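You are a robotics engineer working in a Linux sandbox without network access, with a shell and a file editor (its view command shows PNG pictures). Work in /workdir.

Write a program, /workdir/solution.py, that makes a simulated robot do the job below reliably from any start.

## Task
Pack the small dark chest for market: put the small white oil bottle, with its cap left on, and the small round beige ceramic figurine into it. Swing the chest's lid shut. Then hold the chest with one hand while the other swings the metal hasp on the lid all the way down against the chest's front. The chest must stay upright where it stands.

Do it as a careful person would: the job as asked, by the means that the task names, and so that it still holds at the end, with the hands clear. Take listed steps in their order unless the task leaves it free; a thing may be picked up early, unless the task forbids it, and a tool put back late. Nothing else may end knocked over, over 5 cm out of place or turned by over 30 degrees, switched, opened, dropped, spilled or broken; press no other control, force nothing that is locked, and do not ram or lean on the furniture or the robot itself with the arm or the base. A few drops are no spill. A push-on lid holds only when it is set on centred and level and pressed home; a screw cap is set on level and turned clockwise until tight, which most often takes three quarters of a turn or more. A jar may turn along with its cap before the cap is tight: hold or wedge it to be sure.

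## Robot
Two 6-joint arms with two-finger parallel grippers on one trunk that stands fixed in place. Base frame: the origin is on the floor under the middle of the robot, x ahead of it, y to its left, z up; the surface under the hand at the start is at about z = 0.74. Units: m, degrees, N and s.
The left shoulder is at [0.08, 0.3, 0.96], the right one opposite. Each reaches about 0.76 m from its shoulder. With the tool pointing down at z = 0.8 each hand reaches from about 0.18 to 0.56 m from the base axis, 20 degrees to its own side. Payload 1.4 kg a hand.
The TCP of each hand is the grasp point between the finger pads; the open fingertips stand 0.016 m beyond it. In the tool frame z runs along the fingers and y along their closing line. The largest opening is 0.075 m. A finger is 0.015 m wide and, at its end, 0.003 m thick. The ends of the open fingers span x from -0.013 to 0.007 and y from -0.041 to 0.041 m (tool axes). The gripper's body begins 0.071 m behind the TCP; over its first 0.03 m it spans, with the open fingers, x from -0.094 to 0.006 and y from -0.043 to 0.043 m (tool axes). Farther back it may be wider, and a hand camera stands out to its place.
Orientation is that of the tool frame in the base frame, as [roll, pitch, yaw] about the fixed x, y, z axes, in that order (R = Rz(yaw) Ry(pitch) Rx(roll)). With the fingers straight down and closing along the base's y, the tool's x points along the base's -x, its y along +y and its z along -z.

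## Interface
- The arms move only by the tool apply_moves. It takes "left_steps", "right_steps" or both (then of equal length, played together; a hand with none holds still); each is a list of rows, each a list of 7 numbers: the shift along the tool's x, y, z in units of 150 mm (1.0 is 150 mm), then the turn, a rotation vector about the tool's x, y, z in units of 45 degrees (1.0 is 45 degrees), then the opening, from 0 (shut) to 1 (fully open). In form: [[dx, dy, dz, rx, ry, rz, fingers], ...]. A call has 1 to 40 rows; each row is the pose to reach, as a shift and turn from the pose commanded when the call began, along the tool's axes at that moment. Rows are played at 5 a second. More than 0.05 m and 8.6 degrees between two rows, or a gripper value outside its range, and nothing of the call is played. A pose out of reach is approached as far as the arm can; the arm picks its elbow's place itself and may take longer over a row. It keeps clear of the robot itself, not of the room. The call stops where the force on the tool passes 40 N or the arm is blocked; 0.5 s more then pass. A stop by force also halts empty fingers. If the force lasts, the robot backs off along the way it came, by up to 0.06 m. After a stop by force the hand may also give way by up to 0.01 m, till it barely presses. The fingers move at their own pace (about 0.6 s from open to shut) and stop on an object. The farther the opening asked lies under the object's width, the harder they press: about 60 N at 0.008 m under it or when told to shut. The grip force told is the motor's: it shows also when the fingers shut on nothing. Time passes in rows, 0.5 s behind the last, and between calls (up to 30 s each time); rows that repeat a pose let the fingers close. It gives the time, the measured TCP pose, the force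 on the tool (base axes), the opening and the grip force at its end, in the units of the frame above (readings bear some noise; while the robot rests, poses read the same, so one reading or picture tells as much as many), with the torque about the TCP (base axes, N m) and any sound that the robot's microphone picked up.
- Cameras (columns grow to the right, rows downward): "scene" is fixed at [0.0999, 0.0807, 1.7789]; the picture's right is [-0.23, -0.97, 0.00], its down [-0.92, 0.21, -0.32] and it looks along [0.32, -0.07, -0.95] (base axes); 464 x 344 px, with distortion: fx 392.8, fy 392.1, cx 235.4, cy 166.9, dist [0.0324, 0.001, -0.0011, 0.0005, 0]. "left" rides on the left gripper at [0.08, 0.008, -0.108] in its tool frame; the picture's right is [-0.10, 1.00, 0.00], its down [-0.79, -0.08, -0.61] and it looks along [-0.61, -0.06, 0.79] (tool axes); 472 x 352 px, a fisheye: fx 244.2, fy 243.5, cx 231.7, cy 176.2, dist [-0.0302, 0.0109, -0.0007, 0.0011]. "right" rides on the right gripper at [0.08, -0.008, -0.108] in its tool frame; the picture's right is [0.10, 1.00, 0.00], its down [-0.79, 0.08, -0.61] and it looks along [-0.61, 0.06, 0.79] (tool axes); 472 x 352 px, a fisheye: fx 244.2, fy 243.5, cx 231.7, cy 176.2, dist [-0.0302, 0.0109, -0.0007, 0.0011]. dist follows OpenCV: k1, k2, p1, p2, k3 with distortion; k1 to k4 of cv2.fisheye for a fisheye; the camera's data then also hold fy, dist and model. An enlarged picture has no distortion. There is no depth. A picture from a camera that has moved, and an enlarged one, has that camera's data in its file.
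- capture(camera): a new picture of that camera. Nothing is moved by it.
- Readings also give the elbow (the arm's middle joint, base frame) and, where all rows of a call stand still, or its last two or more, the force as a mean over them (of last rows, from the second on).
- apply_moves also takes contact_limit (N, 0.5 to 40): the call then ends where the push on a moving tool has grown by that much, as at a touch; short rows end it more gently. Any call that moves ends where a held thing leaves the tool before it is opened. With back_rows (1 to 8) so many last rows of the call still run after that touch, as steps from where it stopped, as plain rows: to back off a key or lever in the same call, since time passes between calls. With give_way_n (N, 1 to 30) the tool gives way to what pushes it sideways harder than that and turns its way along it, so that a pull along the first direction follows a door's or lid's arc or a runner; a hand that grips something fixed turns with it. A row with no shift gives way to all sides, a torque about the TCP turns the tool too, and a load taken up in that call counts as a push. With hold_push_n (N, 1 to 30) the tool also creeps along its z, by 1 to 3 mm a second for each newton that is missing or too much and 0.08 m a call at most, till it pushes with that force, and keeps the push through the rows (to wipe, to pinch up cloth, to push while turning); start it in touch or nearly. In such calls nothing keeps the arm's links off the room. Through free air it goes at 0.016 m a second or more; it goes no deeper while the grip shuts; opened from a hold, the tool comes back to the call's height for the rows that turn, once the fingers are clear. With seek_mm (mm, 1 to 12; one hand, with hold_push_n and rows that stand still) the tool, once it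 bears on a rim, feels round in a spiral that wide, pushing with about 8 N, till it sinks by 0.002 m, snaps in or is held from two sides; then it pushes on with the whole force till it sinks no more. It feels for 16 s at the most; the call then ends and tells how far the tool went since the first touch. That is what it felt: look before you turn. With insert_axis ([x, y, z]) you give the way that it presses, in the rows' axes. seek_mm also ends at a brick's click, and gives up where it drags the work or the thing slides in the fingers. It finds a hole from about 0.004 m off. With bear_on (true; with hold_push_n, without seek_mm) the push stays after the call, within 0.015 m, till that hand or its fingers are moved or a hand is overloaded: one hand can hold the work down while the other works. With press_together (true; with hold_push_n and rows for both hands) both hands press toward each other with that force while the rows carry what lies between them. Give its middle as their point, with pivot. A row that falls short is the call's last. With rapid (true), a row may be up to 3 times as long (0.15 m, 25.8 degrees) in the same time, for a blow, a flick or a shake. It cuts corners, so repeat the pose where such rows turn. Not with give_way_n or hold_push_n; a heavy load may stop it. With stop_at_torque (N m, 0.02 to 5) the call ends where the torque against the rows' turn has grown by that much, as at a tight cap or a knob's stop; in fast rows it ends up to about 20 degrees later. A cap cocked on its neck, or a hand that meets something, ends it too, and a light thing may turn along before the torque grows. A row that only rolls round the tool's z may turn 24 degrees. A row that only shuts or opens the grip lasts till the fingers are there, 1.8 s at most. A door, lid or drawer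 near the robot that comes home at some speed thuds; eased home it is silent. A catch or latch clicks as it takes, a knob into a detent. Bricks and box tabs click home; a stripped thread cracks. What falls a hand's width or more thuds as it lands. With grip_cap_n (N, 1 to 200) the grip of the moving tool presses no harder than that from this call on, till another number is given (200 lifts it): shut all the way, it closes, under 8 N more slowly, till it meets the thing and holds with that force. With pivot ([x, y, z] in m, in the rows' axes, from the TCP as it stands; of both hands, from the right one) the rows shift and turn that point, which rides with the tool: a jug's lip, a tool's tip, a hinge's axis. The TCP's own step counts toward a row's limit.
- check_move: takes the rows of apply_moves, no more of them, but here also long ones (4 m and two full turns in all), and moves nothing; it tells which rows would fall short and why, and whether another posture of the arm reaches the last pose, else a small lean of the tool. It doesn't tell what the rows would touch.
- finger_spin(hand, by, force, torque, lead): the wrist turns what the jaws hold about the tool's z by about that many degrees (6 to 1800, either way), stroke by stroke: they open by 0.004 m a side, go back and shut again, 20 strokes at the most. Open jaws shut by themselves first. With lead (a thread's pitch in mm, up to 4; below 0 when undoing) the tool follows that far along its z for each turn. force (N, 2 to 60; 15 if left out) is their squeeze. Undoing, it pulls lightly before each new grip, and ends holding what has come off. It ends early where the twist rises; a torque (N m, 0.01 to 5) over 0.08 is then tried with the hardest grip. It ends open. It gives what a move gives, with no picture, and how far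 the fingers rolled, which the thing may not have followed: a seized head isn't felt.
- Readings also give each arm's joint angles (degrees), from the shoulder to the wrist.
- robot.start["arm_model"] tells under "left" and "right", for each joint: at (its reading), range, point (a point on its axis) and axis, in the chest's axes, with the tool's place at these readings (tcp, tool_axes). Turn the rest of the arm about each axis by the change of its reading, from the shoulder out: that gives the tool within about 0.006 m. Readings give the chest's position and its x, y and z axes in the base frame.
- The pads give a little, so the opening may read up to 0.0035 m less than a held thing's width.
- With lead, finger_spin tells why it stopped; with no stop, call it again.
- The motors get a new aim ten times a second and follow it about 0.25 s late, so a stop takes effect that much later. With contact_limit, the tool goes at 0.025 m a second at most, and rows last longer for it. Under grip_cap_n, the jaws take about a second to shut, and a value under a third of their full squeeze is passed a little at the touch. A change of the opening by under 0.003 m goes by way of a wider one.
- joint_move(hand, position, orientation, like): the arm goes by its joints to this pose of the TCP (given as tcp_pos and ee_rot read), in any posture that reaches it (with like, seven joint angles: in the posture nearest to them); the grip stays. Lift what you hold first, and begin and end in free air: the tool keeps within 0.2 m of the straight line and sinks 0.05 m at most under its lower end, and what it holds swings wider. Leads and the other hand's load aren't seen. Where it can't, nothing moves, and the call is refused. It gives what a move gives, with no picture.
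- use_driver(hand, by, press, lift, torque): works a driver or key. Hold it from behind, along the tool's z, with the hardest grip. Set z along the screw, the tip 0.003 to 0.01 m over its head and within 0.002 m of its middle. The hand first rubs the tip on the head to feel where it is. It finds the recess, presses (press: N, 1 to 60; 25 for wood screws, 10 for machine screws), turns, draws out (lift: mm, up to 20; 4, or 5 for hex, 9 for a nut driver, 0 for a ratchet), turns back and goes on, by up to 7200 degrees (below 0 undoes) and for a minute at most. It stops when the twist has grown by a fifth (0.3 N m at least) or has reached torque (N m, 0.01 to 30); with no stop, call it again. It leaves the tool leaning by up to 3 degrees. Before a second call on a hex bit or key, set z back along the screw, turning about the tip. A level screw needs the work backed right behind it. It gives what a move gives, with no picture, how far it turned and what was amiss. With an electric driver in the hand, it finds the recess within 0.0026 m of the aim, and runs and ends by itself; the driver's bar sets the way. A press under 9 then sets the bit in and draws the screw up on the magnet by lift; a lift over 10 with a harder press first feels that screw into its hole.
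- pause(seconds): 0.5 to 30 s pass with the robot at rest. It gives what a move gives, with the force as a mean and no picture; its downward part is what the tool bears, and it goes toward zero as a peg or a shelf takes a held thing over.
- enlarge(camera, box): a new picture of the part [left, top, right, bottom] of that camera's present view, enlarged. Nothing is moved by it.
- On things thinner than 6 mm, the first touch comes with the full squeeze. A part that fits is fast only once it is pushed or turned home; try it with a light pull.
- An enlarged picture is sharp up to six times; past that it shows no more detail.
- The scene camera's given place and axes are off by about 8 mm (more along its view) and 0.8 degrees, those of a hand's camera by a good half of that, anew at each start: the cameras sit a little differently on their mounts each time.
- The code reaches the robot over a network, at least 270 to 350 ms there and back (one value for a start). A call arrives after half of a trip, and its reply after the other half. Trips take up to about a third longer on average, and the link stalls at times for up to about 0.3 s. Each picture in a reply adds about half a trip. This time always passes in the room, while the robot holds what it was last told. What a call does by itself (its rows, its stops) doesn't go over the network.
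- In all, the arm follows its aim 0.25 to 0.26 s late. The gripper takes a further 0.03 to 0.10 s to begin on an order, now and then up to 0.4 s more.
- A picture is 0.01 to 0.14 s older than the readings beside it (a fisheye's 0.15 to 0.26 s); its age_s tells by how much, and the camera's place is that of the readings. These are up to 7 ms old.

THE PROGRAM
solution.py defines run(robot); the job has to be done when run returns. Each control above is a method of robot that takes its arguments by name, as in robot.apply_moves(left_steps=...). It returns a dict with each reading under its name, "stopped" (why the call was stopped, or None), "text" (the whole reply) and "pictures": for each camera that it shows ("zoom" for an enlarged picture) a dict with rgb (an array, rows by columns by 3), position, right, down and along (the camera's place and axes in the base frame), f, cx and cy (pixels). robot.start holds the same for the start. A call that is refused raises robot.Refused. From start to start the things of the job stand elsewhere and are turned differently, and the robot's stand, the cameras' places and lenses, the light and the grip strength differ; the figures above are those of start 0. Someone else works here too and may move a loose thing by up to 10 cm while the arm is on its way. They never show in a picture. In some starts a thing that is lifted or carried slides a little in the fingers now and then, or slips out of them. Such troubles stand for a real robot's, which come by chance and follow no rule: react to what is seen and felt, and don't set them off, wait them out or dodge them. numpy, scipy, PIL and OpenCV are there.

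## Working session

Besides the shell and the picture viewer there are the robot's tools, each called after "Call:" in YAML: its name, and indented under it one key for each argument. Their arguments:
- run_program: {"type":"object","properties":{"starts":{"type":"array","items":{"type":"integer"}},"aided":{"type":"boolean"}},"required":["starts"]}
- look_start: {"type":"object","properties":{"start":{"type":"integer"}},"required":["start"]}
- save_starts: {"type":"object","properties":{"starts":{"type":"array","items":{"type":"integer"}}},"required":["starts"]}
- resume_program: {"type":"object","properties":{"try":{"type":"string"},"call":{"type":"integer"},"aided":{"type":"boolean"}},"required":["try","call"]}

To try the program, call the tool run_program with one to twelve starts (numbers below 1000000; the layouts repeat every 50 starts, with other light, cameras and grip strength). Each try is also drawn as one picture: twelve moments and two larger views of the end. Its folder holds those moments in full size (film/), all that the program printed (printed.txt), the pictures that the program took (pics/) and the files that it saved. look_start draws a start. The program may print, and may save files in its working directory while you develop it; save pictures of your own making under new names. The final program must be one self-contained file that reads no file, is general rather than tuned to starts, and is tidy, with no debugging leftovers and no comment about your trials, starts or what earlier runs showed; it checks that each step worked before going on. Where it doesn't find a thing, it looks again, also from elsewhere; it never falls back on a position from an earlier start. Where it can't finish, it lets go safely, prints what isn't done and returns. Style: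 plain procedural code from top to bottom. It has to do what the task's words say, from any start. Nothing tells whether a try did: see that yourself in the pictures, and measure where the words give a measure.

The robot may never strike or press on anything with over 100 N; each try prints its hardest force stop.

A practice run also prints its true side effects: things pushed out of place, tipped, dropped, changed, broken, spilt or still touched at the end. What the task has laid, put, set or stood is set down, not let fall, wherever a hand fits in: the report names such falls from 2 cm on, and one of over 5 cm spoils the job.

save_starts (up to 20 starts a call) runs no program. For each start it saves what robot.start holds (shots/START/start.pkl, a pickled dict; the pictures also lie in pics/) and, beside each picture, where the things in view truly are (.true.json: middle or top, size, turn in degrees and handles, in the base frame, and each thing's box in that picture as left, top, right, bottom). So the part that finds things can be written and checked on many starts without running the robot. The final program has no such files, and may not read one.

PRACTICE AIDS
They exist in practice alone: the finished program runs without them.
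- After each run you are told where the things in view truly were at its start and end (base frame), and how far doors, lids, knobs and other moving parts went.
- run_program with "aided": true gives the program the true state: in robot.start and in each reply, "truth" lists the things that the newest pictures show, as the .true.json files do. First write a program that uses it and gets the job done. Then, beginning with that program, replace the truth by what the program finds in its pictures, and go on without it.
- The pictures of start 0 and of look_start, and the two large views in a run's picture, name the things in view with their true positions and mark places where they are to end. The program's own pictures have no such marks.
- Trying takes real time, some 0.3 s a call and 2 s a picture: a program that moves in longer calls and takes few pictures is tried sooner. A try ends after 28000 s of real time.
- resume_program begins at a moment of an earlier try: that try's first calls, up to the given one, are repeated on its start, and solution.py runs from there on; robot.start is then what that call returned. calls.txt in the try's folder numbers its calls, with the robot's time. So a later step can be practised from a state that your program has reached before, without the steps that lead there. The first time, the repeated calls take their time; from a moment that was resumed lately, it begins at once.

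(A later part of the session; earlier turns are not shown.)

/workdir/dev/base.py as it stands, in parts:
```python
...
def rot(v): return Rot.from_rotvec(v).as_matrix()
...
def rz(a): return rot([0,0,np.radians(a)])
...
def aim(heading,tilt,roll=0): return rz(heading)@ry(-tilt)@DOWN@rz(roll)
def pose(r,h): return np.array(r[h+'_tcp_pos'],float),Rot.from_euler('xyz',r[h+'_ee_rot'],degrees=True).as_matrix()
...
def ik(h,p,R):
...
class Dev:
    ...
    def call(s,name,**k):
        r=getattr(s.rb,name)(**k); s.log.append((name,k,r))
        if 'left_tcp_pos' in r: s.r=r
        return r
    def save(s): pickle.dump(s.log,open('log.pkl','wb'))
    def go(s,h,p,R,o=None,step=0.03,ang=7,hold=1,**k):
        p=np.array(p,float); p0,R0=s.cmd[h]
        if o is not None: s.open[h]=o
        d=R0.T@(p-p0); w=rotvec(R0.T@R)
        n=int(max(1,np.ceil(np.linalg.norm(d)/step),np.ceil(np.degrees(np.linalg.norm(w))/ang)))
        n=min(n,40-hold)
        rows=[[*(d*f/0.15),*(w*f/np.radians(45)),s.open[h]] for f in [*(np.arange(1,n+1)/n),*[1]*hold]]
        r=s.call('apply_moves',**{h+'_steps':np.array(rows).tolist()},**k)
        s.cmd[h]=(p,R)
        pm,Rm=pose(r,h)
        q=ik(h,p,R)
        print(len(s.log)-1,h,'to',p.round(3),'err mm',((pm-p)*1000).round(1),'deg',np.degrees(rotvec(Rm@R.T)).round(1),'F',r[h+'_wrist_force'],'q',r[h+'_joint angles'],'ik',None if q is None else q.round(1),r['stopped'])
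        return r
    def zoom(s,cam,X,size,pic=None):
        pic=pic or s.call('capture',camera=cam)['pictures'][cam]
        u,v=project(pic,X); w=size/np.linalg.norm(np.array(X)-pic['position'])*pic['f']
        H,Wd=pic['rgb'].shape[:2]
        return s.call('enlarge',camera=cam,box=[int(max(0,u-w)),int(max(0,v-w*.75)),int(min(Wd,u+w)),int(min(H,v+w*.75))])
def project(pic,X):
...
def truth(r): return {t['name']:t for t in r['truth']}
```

View /workdir/pics/a.png

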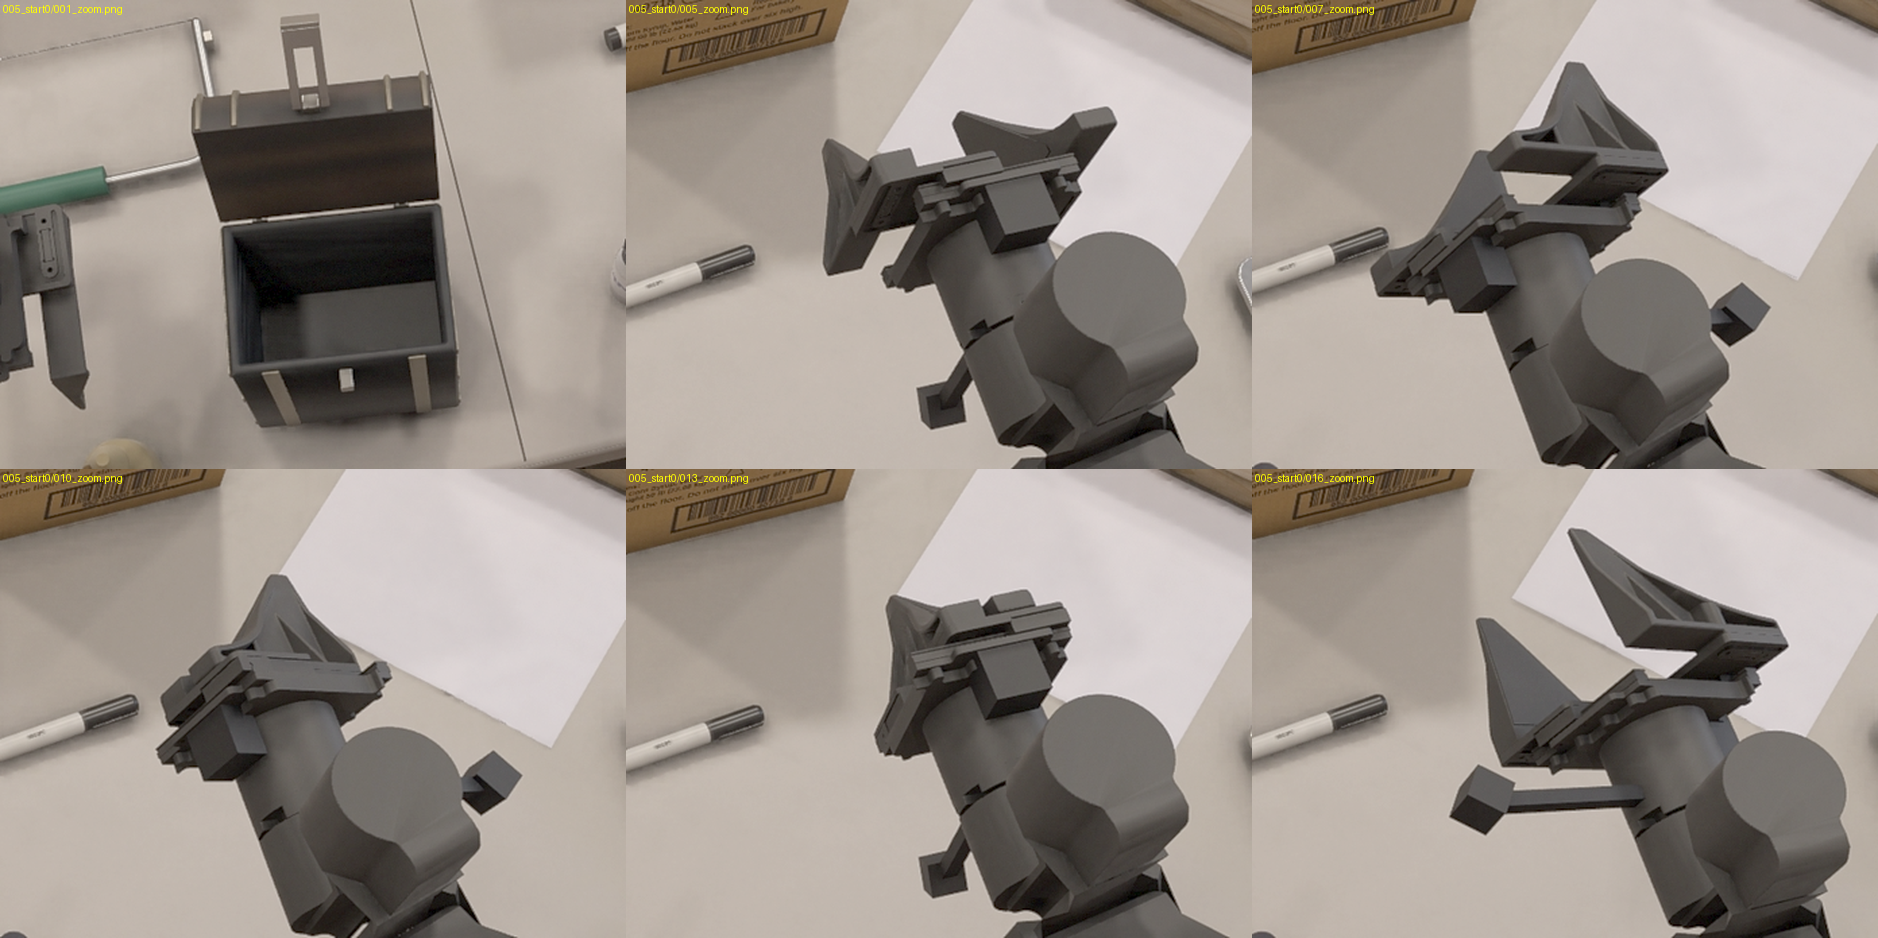

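View /workdir/pics/b.png

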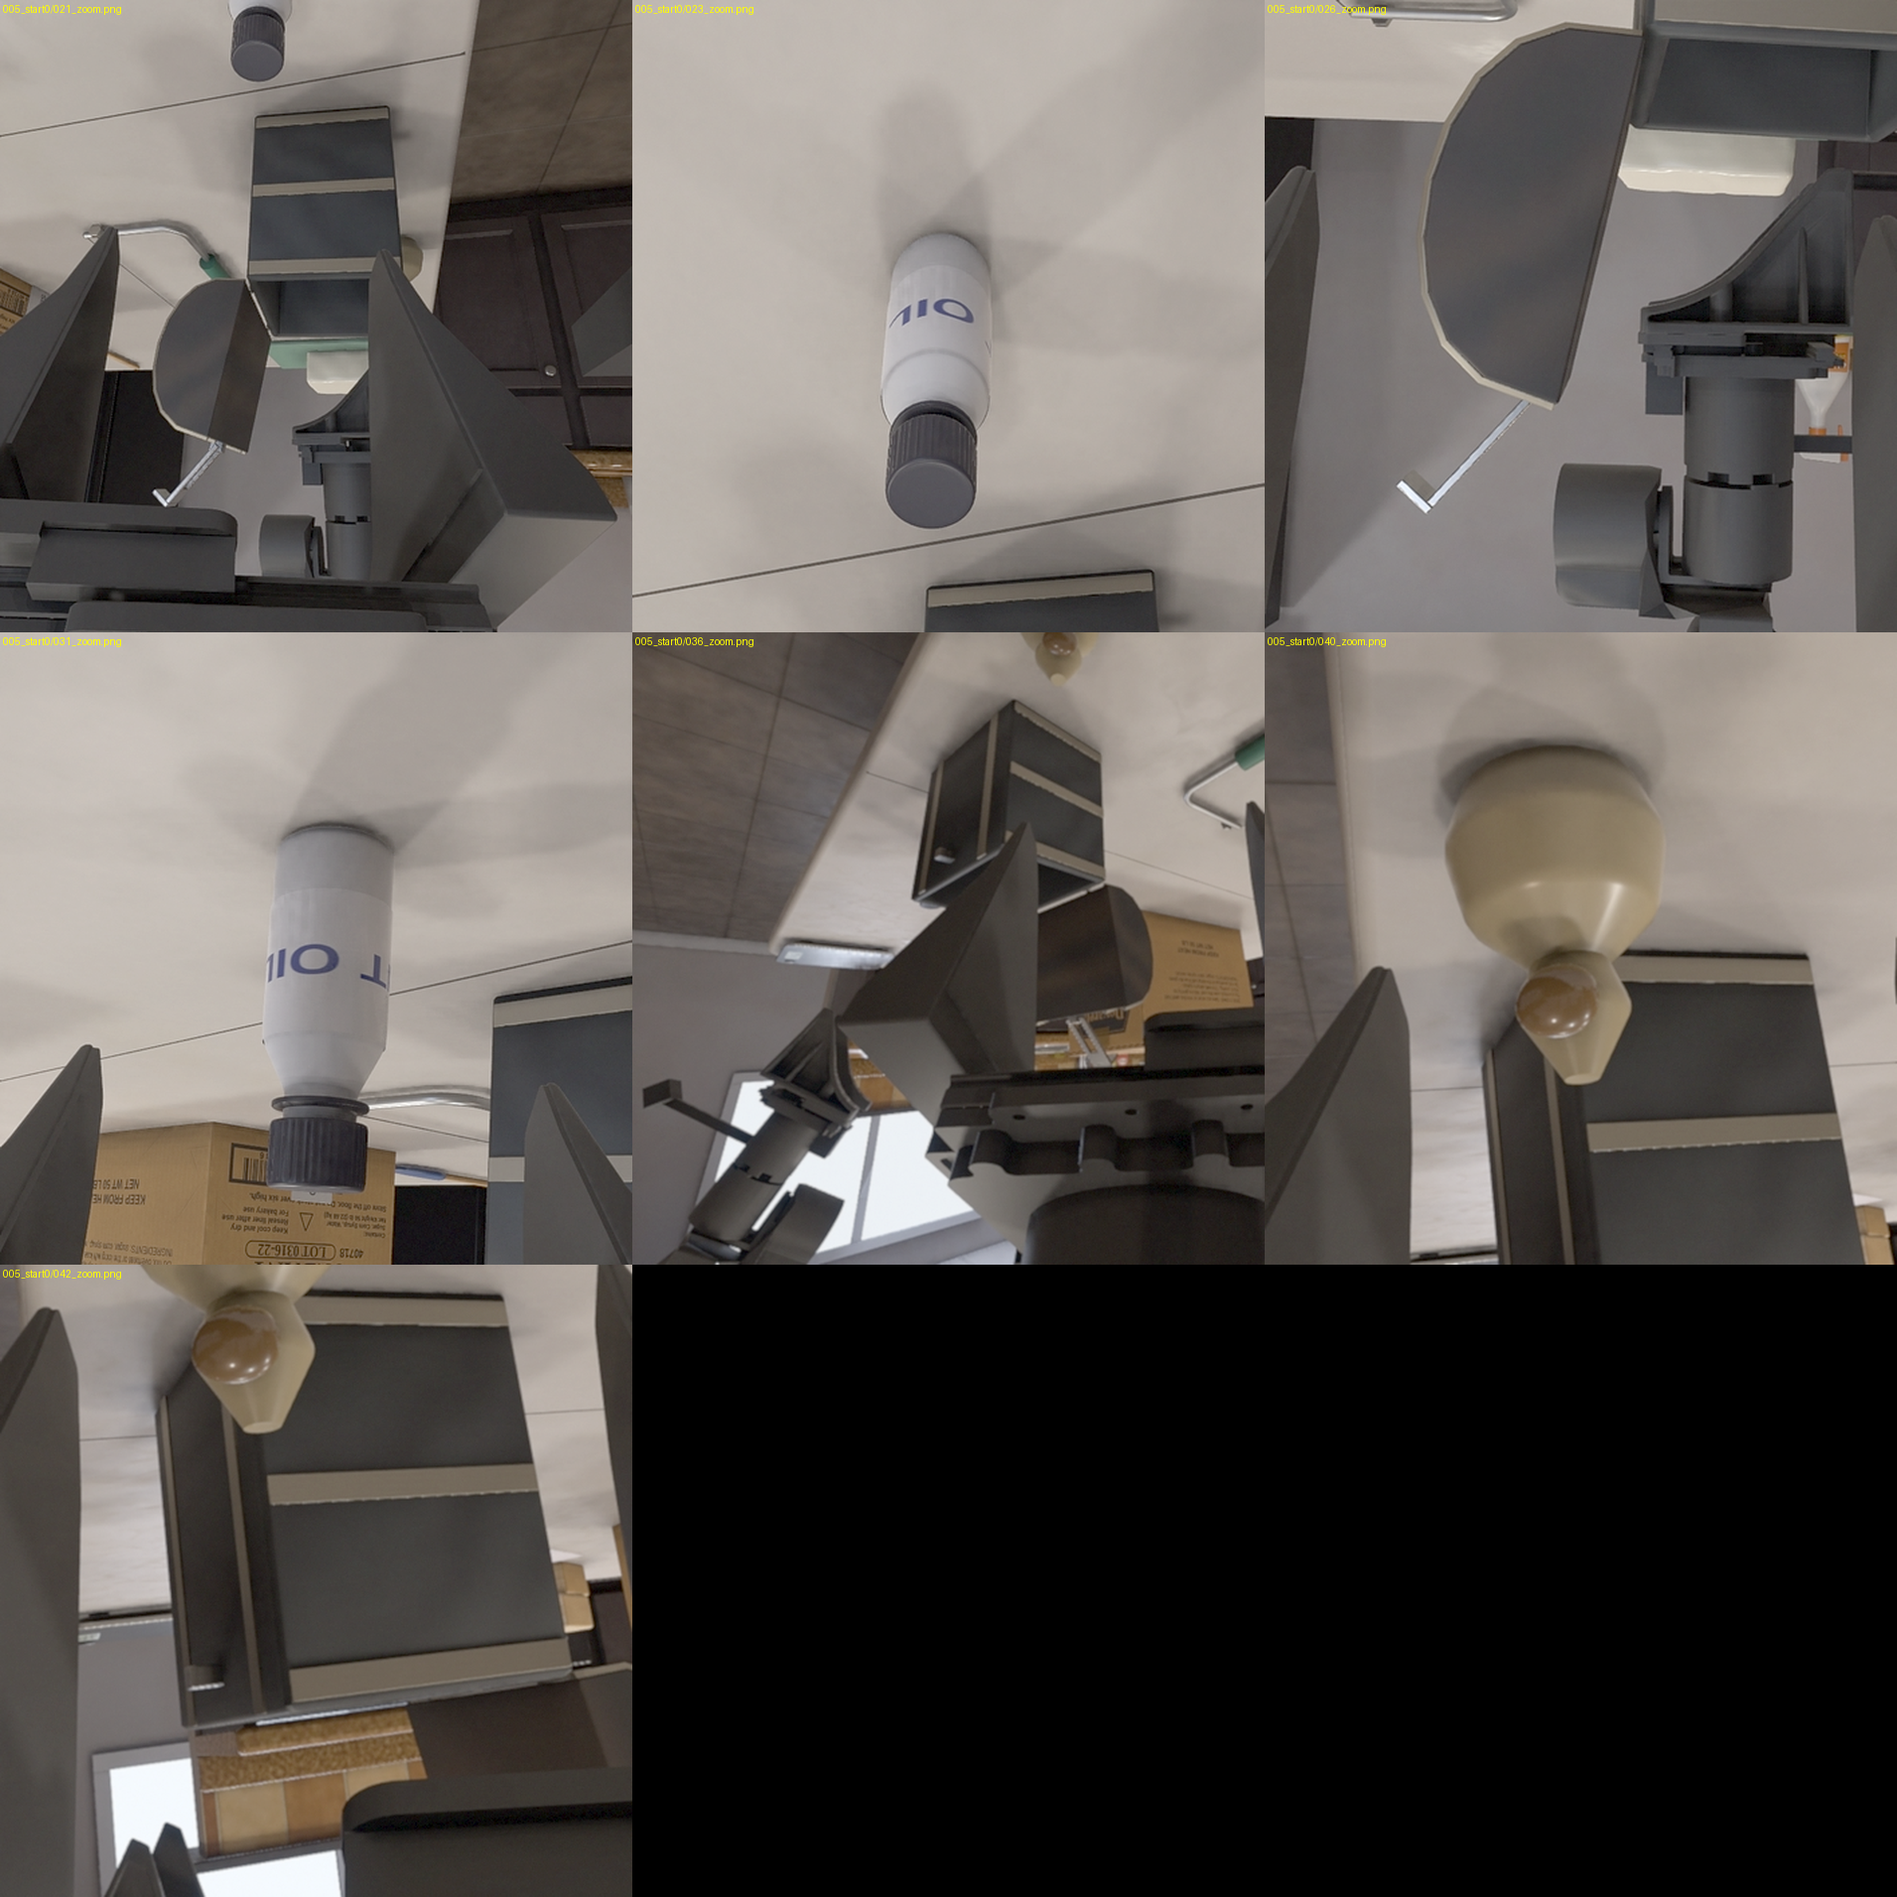

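```bash
cd /workdir; cat > dev/x2.py <<'E'
def facing(S,p,k,sign):
    v=np.array(p)-S['position']; v/=np.linalg.norm(v)
    z=np.array([0.8,0.6,0]); z-=v*(z@v); z/=np.linalg.norm(z)
    if k=='y': y=sign*v; x=np.cross(y,z)
    else: x=sign*v; y=np.cross(z,x)
    return np.array([x,y,z]).T
def run(robot):
    D=Dev(robot); T=truth(robot.start); S=robot.start['pictures']['scene']
    try:
        p=np.array([0.45,-0.02,1.15])
        D.go('right',[0.45,-0.3,1.05],aim(0,40))
        D.go('right',[0.45,-0.2,1.15],aim(20,80))
        for k,sg,o in (('x',1,1),('x',1,0.3),('x',1,0),('y',1,0),('y',-1,0)):
            R=facing(S,p,k,sg)
            if k=='y' and sg<0: D.go('right',p,facing(S,p,'x',1))
            D.go('right',p,R,o=o,hold=4)
            P,R=pose(D.r,'right')
            D.zoom('scene',P+R@[-0.03,0,-0.045],0.11,S)
            D.zoom('scene',P+R@[0,0,-0.12],0.22,S)
            D.call('capture',camera='right')
    finally: D.save()
E
cat dev/base.py dev/x2.py > solution.py
python3 - <<'E'
import sys; sys.path.insert(0,'.')
from solution import *
S=pickle.load(open(f'shots/0/start.pkl','rb'))['pictures']['scene']
p=np.array([0.45,-0.02,1.15])
for k,sg in (('x',1),('y',1),('y',-1)): print(ik('right',p,facing(S,p,k,sg)))
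E
```

```text
[ 34.37290551  -2.87535474   0.         130.44680714 -53.731425
  80.31734124 -23.07296297]
[  38.45354411    7.13019057    0.          134.96517658  -68.1019836
   84.2383942  -114.21356413]
[ 24.42860597   3.87134805   0.         128.83558413 -59.59765116
  70.78167391  69.84464727]
```

Call:
run_program:
  starts: [0]
  aided: true

```text
start 0: the program ran to its end; ended at 32 s after 23 calls; force stops 0; side effects: none; picture: runs/006_start0/film.png
truly, at the start (base frame, m): cream hen figurine middle [0.372, 0.266, 0.777], turned -150.0 degrees; small dark chest middle [0.425, 0.097, 0.807], turned -97.0 degrees; small oil bottle middle [0.432, -0.106, 0.781], turned -90.0 degrees; chest lid middle [0.509, 0.087, 0.922], turned to 100.0 degrees (shut 0.0, open 100.0); chest hasp middle [0.53, 0.084, 1.0], turned to 120.0 degrees (shut 0.0, open 120.0); lid middle [0.432, -0.106, 0.818], turned -90.0 degrees; wire bow middle [0.648, 0.3, 0.75], turned -90.0 degrees; marker pen middle [0.63, -0.206, 0.749], turned -82.0 degrees; front end fondant slice middle [0.41, 0.735, 0.784], turned -90.0 degrees; second fondant slice middle [0.45, 0.735, 0.784], turned -90.0 degrees
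truly, at the end (base frame, m): cream hen figurine middle [0.372, 0.266, 0.777], turned -150.0 degrees; small dark chest middle [0.425, 0.097, 0.807], turned -97.0 degrees; small oil bottle middle [0.432, -0.106, 0.781], turned -90.0 degrees; chest lid middle [0.509, 0.087, 0.922], turned to 100.0 degrees (shut 0.0, open 100.0); chest hasp middle [0.53, 0.084, 1.0], turned to 120.0 degrees (shut 0.0, open 120.0); wire bow middle [0.648, 0.3, 0.75], turned -90.0 degrees; lid middle [0.432, -0.106, 0.818], turned -90.0 degrees; front end fondant slice middle [0.41, 0.735, 0.784], turned -90.0 degrees; second fondant slice middle [0.45, 0.735, 0.784], turned -90.0 degrees
truly, parts that move: chest lid turns from 0 (shut) to 100 (open) degrees: 100 at the start, 100 to 100 on the way, 100 at the end; chest hasp turns from 0 (shut) to 120 (open) degrees: 120 at the start, 120 to 120 on the way, 120 at the end; opened carton front flap turns from 0 (shut) to 150 (open) degrees: -0 at the start, -0 to -0 on the way, -0 at the end
1 right to [ 0.45 -0.3   1.05] err mm [-0.7 -1.5 -2.2] deg [0.2 0.4 0. ] F [-1.7, 0.1, -0.3] q [-0.3, 0.1, 0.0, 95.2, 45.0, 89.6, -0.2] ik [ 0.  -0.   0.  95.1 44.9 90.   0. ] None
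2 right to [ 0.45 -0.2   1.15] err mm [ 1.3 -2.7 -2.5] deg [ 0.   0.9 -0.7] F [2.0, -0.3, 0.3] q [10.6, -20.9, 0.0, 118.0, 3.8, 81.4, -1.4] ik [ 10.9 -21.2   0.  118.4   3.   81.   -1.6] None
3 right to [ 0.45 -0.02  1.15] err mm [ 1.4 -2.8 -1.4] deg [ 0.1  0.6 -0.7] F [-2.1, -1.5, -0.5] q [34.2, -3.1, 0.0, 130.6, -53.3, 80.9, -22.8] ik [ 34.4  -2.9   0.  130.4 -53.7  80.3 -23.1] None
7 right to [ 0.45 -0.02  1.15] err mm [ 1.3 -2.6 -1.2] deg [ 0.1  0.6 -0.6] F [-1.6, -2.0, -0.3] q [34.2, -3.1, 0.0, 130.5, -53.3, 80.9, -22.8] ik [ 34.4  -2.9   0.  130.4 -53.7  80.3 -23.1] None
11 right to [ 0.45 -0.02  1.15] err mm [ 1.3 -2.4 -1.1] deg [ 0.1  0.6 -0.6] F [-0.4, -1.6, 1.2] q [34.2, -3.0, 0.0, 130.5, -53.3, 80.9, -22.8] ik [ 34.4  -2.9   0.  130.4 -53.7  80.3 -23.1] None
15 right to [ 0.45 -0.02  1.15] err mm [0.  0.9 3.8] deg [ 0.5  0.  -0. ] F [-0.7, 0.7, 2.6] q [38.6, 6.9, 0.0, 134.5, -67.7, 84.5, -113.8] ik [  38.5    7.1    0.   135.   -68.1   84.2 -114.2] None
19 right to [ 0.45 -0.02  1.15] err mm [ 1.   1.  -7.1] deg [-0.7  0.4 -0.3] F [0.9, 1.0, -2.0] q [34.6, -2.3, 0.0, 130.9, -54.0, 80.7, -23.6] ik [ 34.4  -2.9   0.  130.4 -53.7  80.3 -23.1] None
20 right to [ 0.45 -0.02  1.15] err mm [-1.  -0.1 -0.3] deg [-0.3 -0.1 -0.2] F [-2.0, -0.7, 0.9] q [24.6, 3.5, 0.0, 129.1, -59.4, 71.0, 69.4] ik [ 24.4   3.9   0.  128.8 -59.6  70.8  69.8] None
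```

```bash
cd /workdir; cat > g1.py <<'E'
import sys; sys.path.insert(0,'dev')
from base import *
log=pickle.load(open('runs/006_start0/log.pkl','rb'))
out=[];last=None
for i,(n,k,r) in enumerate(log):
    if n=='apply_moves': last=r
    if n=='enlarge' and i in (4,8,16,17,21,5):
        pic=r['pictures']['zoom']; P,R=pose(last,'right')
        ax=1 if i<15 else 0
        big=i in(5,17); s=0.0004 if big else 0.00025
        a=(np.arange(640)-(380 if ax==0 else 320))*s; z=0.03-np.arange(640)*s
        A,Z=np.meshgrid(a,z); X=np.zeros(A.shape+(3,)); X[...,ax]=A; X[...,2]=Z
        uv=project(pic,P+X@R.T).astype('f')
        im=cv2.remap((255*(pic['rgb']/255.)**.6).astype('uint8'),uv[...,0],uv[...,1],cv2.INTER_CUBIC)
        for j in range(-16,17):
            c=int(round((j*.01-a[0])/s)); col=(255,0,0) if j==0 else (0,200,255)
            if 0<=c<640:
                im[::4,c]=col; 
                if j%2==0: cv2.putText(im,str(j),(c,12),0,.4,(0,0,0))
        for j in range(-25,4):
            c=int(round((0.03-j*.01)/s)); col=(255,0,0) if j==0 else (0,200,255)
            if 0<=c<640: im[c,::4]=col; cv2.putText(im,str(j),(0,c),0,.4,(0,0,0))
        out.append(im); print(i,last['right_opening'])
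cv2.imwrite('pics/a.png',np.vstack([np.hstack(out[:3]),np.hstack(out[3:])])[...,::-1])
E
python3 g1.py
```

```text
4 0.0751
5 0.0751
8 0.0226
16 0.0
17 0.0
21 0.0
```

View /workdir/pics/a.png

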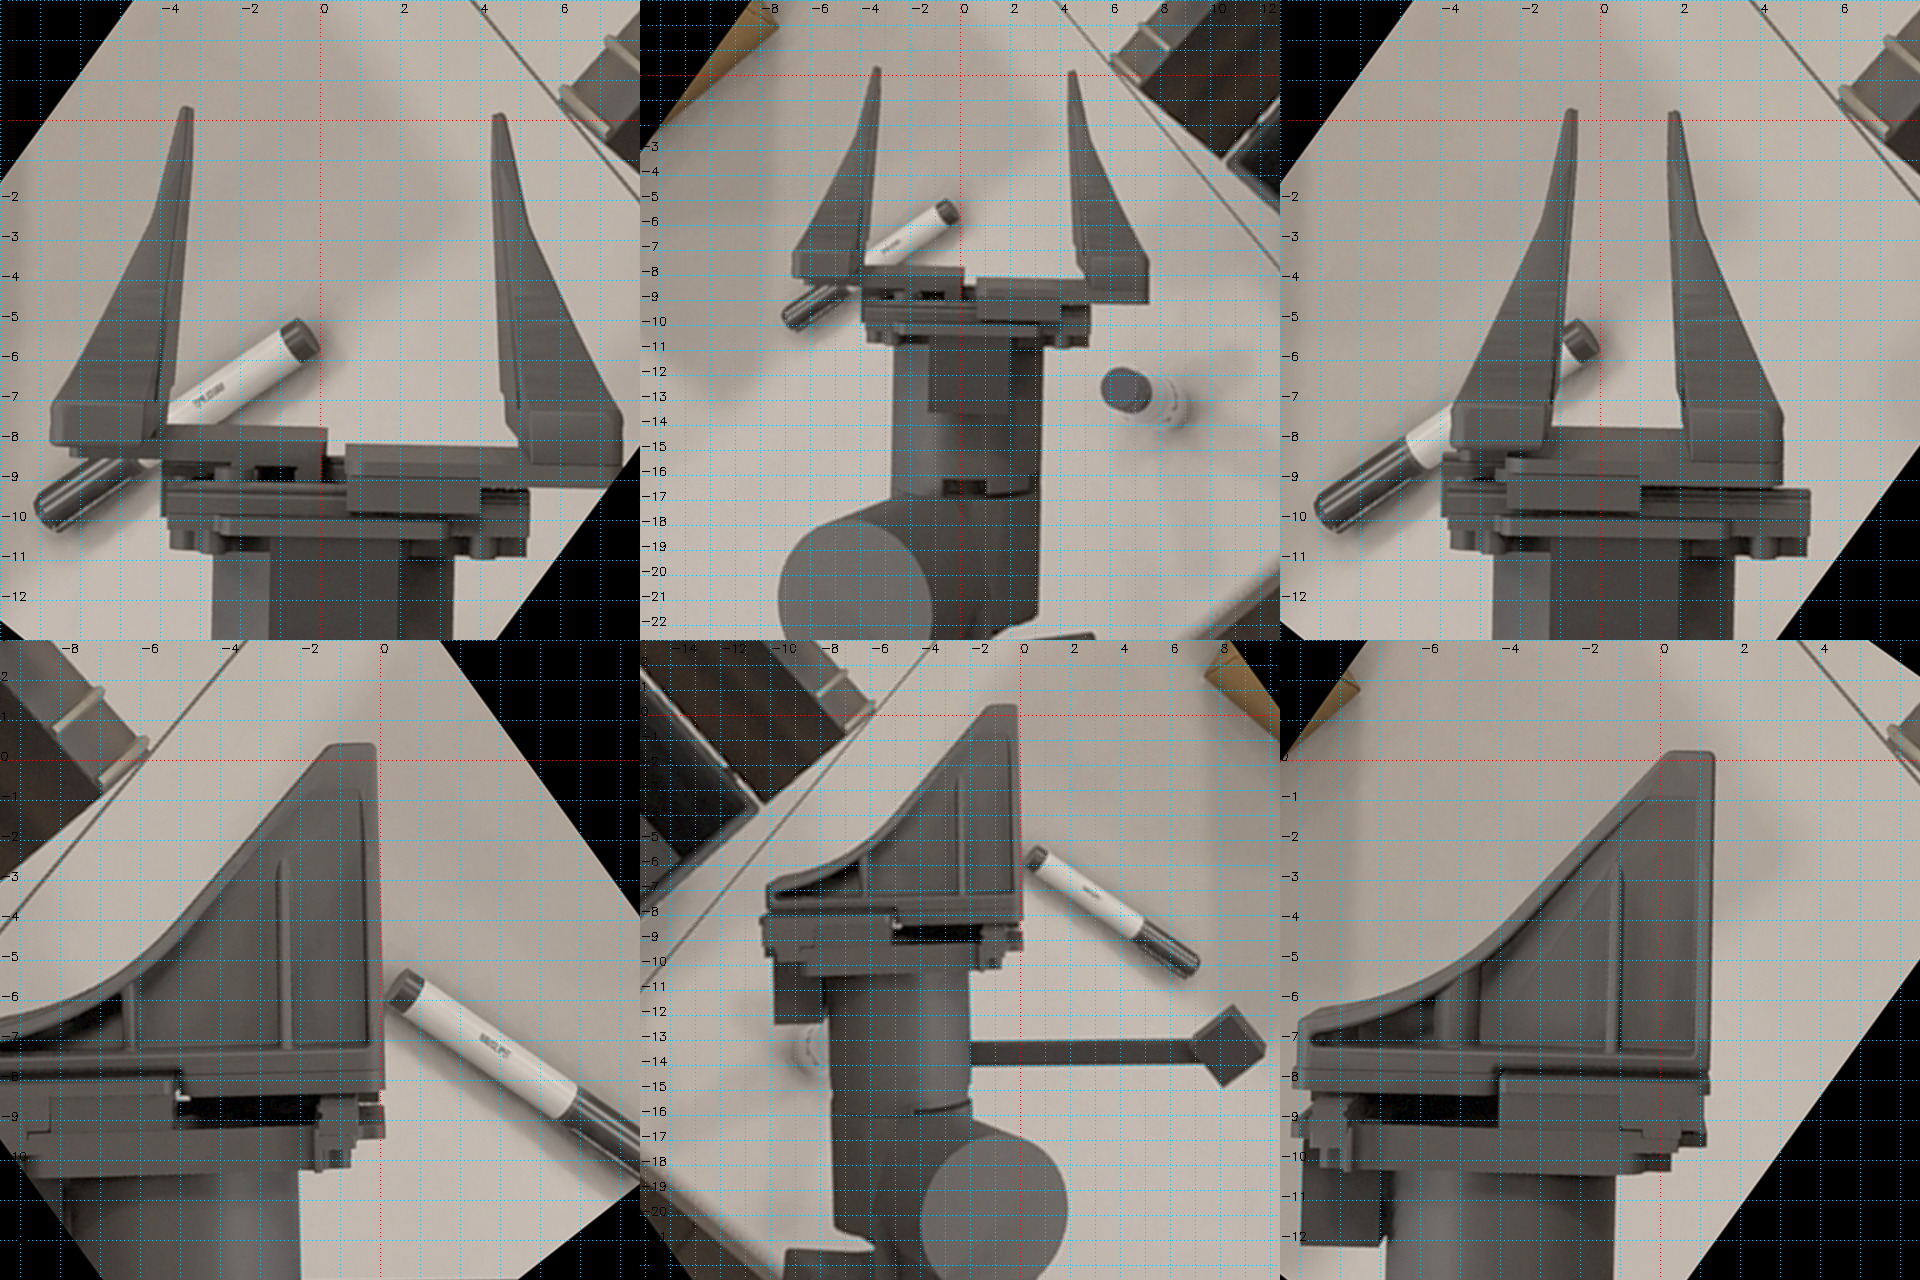

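```bash
cd /workdir; cat > g2.py <<'E'
import sys; sys.path.insert(0,'dev')
from base import *
from scipy.optimize import least_squares
log=pickle.load(open('runs/005_start0/log.pkl','rb'))
Z=[r['pictures']['zoom'] for n,k,r in log if n=='enlarge']
def big(pic,s=3,g=.55): return cv2.resize((255*(pic['rgb']/255.)**g).astype('uint8'),None,fx=s,fy=s,interpolation=cv2.INTER_CUBIC)
if __name__=='__main__':
    im=big(Z[0],4)[:1392,500:1450]
    im2=big(Z[8],3)[:1392,300:1200]
    cv2.imwrite('pics/a.png',np.hstack([im,im2])[...,::-1])
    print(Z[0]['rgb'].shape,Z[8]['rgb'].shape)
E
python3 g2.py
```

```text
(348, 464, 3) (472, 472, 3)
```

View /workdir/pics/a.png

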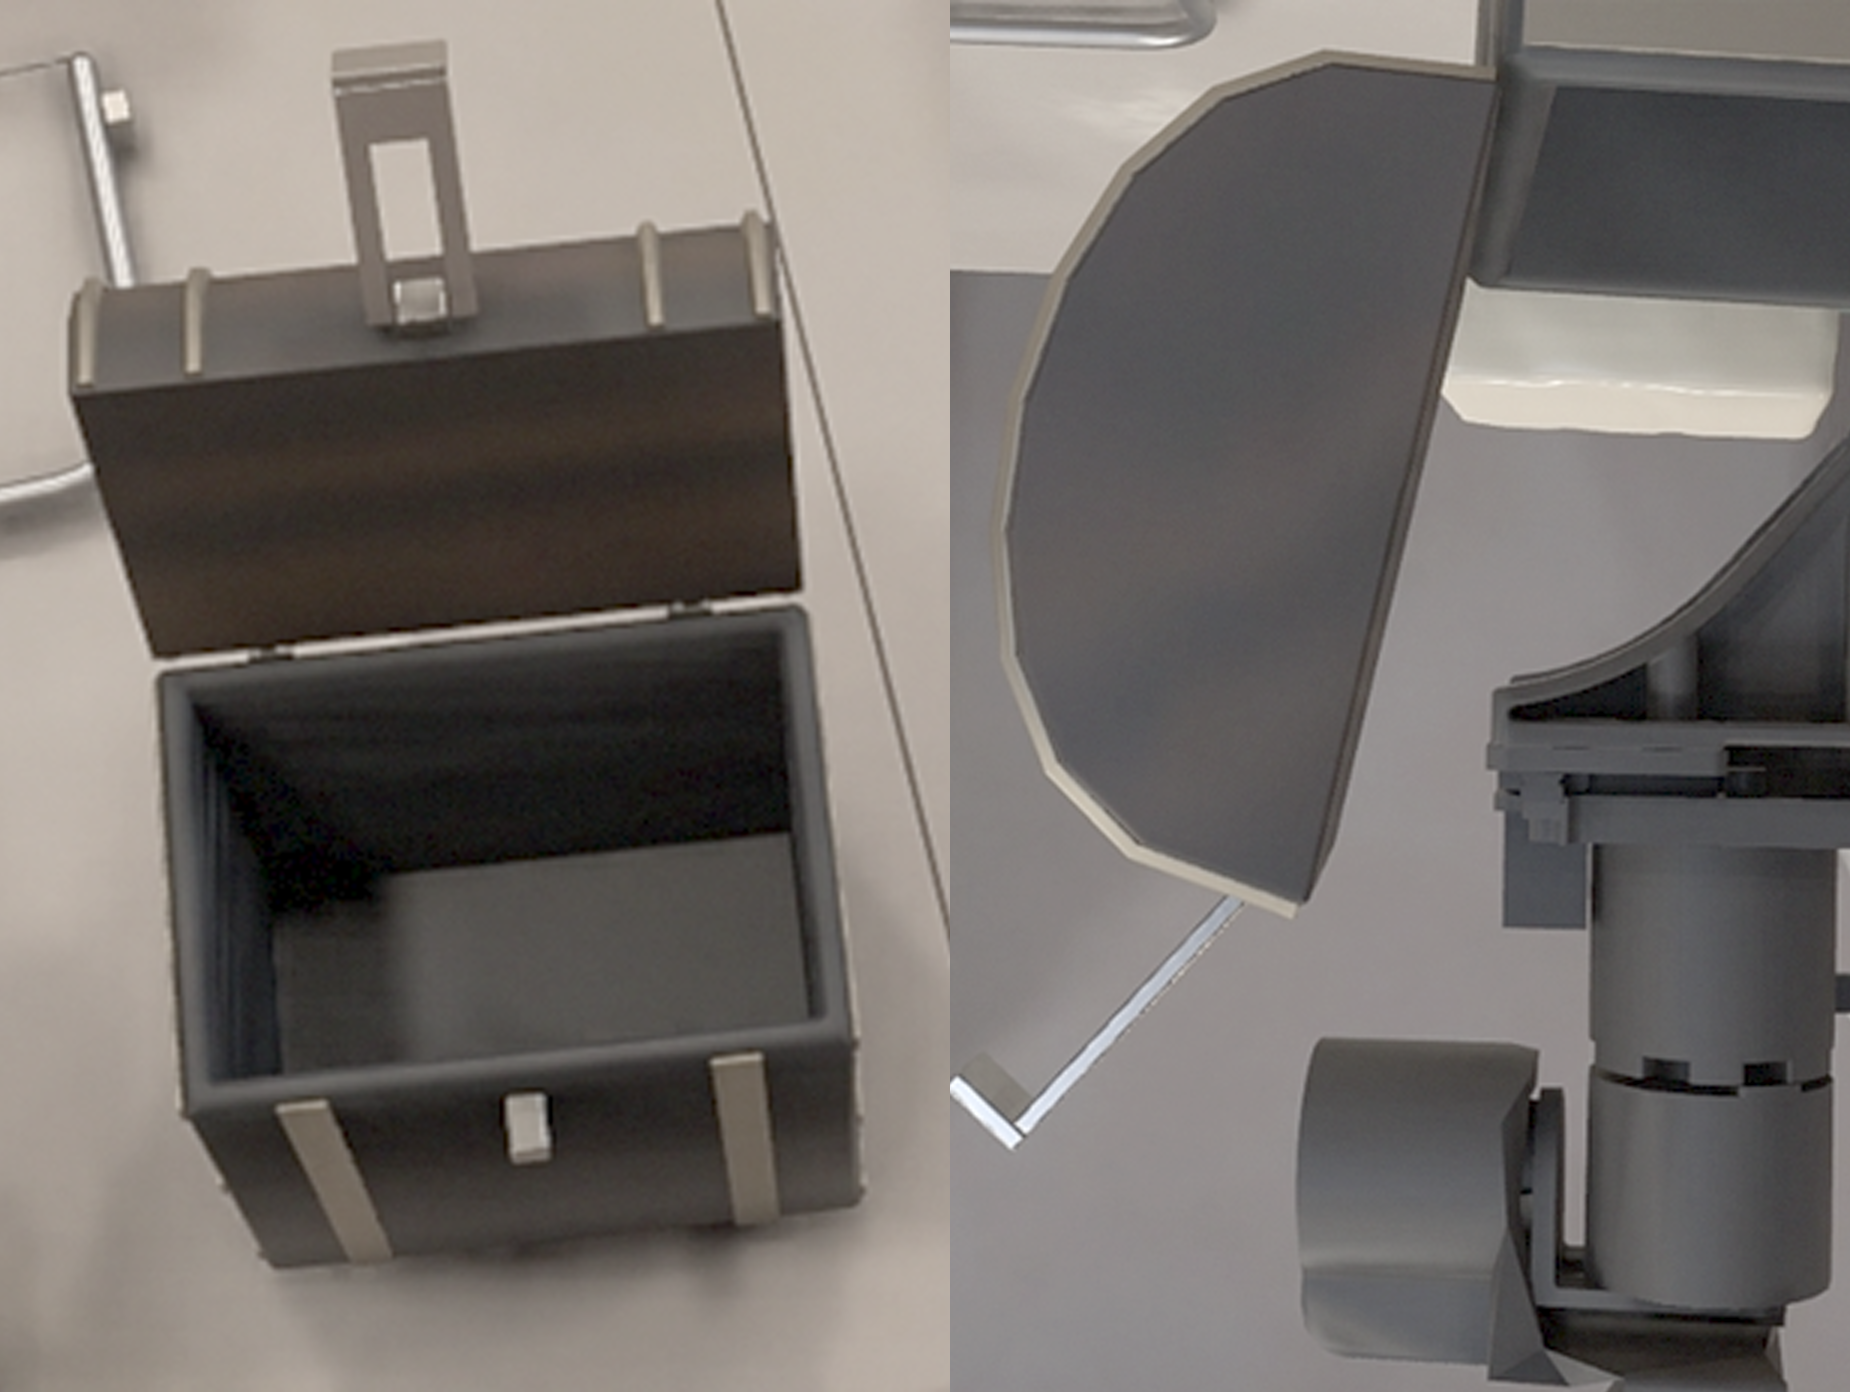

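```bash
cd /workdir; cat > g3.py <<'E'
from g2 import *
def lid(f,h,v,a=100,piv=(0.05,0.136)):
    a=np.radians(a); return np.array([piv[0]-f*np.cos(a)+h*np.sin(a),v,piv[1]+f*np.sin(a)+h*np.cos(a)])
def world(X,c=(0.431,0.096),psi=-7): return np.array(X)@rz(psi).T+[*c,0.74]
def adj(pic,x):
    p=dict(pic); R=rot(x[3:]); p['position']=pic['position']+x[:3]
    for k in('right','down','along'): p[k]=R@pic[k]
    return p
def ray(pic,uv): return pic['along']+pic['right']*(uv[0]-pic['cx'])/pic['f']+pic['down']*(uv[1]-pic['cy'])/pic['f']
def local(pic,uv,ax,val):
    o=(pic['position']-[0.431,0.096,0.74])@rz(-7); d=ray(pic,uv)@rz(-7)
    return o+d*(val-o[ax])/d[ax]
px=lambda X,Y:np.array([(X+500)/4-.375,Y/4-.375])
P=[(lid(.1,0,.07),(72,392)),(lid(.1,0,-.07),(780,318)),(lid(0,0,.07),(157,657)),(lid(0,0,-.07),(802,585)),((.05,.07,.134),(156,676)),((.05,-.07,.134),(807,605)),((-.05,.07,.134),(186,1110)),((-.05,-.07,.134),(856,1036)),((-.05,.07,0),(268,1268)),((-.05,-.07,0),(858,1203))]
f=lambda x:np.r_[np.concatenate([project(adj(Z[0],x),world(X))-px(*u) for X,u in P]),x[:3]/.008*.5,x[3:]/.014*.5]
s=least_squares(f,np.zeros(6)); print(s.x.round(4),s.fun.round(1))
A=adj(Z[0],s.x)
for n,u,ax,val in [('strap',(277,1106),0,-.051),('strap',(330,1101),0,-.051),('strap',(350,1264),0,-.051),('strap',(392,1259),0,-.051),('strap',(710,1057),0,-.051),('strap',(762,1052),0,-.051),('in',(192,700),2,.134),('in',(780,632),2,.134),('in',(208,1080),2,.134),('in',(825,1015),2,.134),('floor',(380,878),0,.042),('floor',(788,832),0,.042),('staple',(505,1095),0,-.05),('staple',(545,1090),0,-.05),('staple',(512,1162),0,-.062),('staple',(551,1158),0,-.062),('staple',(510,1140),0,-.062),('hasp',(367,325),2,.237),('hasp',(477,314),2,.237),('slot',(368,144),2,.265),('slot',(428,138),2,.265),('lidstrap',(86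,386),2,.235),('lidstrap',(193,374),2,.235),('lidstrap',(657,324),2,.235),('lidstrap',(767,313),2,.235)]:
    print(n,(local(A,px(*u),ax,val)*1000).round(1))
# lid profile: side view
px2=lambda X,Y:np.array([(X-950+300)/3-1/3,Y/3-1/3])
P=[(lid(0,0,-.07),(1497,80)),(lid(.1,0,-.07),(1303,905)),(lid(.1,0,.07),(1332,858)),((.042,.062,.135),(1505,278)),((.042,-.062,.135),(1555,88))]
f=lambda x:np.r_[np.concatenate([project(adj(Z[8],x),world(X))-px2(*u) for X,u in P]),x[:3]/.008*.5,x[3:]/.05*.5]
s=least_squares(f,np.zeros(6)); print(s.x.round(4),s.fun.round(1))
A=adj(Z[8],s.x)
def tolid(X):
    a=np.radians(100); d=X[[0,2]]-[.05,.136]; return np.array([-d[0]*np.cos(a)+d[1]*np.sin(a),d[0]*np.sin(a)+d[1]*np.cos(a)])
for u in [(1330,66),(1224,98),(1138,172),(1064,280),(1025,402),(1006,528),(1016,655),(1058,765),(1140,843)]: print((tolid(local(A,px2(*u),1,-.07))*1000).round(1))
for u in [(1236,900),(1020,1130),(1012,1148),(948,1085),(958,1075)]: print('hasp',(tolid(local(A,px2(*u),1,-.011))*1000).round(1))
E
python3 g3.py
```

```text
[-0.0028  0.0084  0.0054  0.0007 -0.0139 -0.0075] [ 0.   0.4  0.7  0.2 -0.5  1.4  0.2  2.1  0.1 -2.5 -1.  -2.  -0.1 -0.
 -0.4 -0.   0.4  0.3  0.5  0.1 -0.2  0.5  0.3  0.  -0.5 -0.3]
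strap [-51.   51.1 132.8]
strap [-51.   40.1 132.2]
strap [-51.   51.    0.3]
strap [-51.   41.1   0.6]
strap [-51.  -39.6 133.6]
strap [-51.  -50.5 133.1]
in [ 41.3  62.9 134. ]
in [ 42.4 -64.2 134. ]
in [-44.1  64.9 134. ]
in [-44.8 -64.4 134. ]
floor [42.  36.1  6.6]
floor [ 42.  -62.9   7.7]
staple [-50.    4.5 119.4]
staple [-50.   -4.  119.8]
staple [-62.    4.8 109.7]
staple [-62.   -3.5 109.4]
staple [-62.    3.9 126.4]
hasp [ 74.2  11.3 237. ]
hasp [ 74.1 -10.4 237. ]
slot [ 98.6   6.1 265. ]
slot [ 98.5  -5.5 265. ]
lidstrap [ 68.4  67.1 235. ]
lidstrap [ 68.6  46.1 235. ]
lidstrap [ 68.8 -45.3 235. ]
lidstrap [ 68.7 -67.  235. ]
[-0.0028  0.0001 -0.0043 -0.0049  0.0258 -0.004 ] [-1.  -1.5  0.4  1.  -0.2 -2.2  0.1  2.4  0.7  0.4 -0.2  0.  -0.3 -0.
  0.3 -0. ]
[ 3.2 19.1]
[ 9.7 30.4]
[20.5 38.2]
[34.9 43.8]
[49.9 44.9]
[64.8 43.7]
[78.9 39.1]
[90.3 31.5]
[96.9 20.2]
hasp [105.5  10.6]
hasp [143.2  32.8]
hasp [145.9  33.3]
hasp [139.4  44. ]
hasp [137.7  42.9]
```

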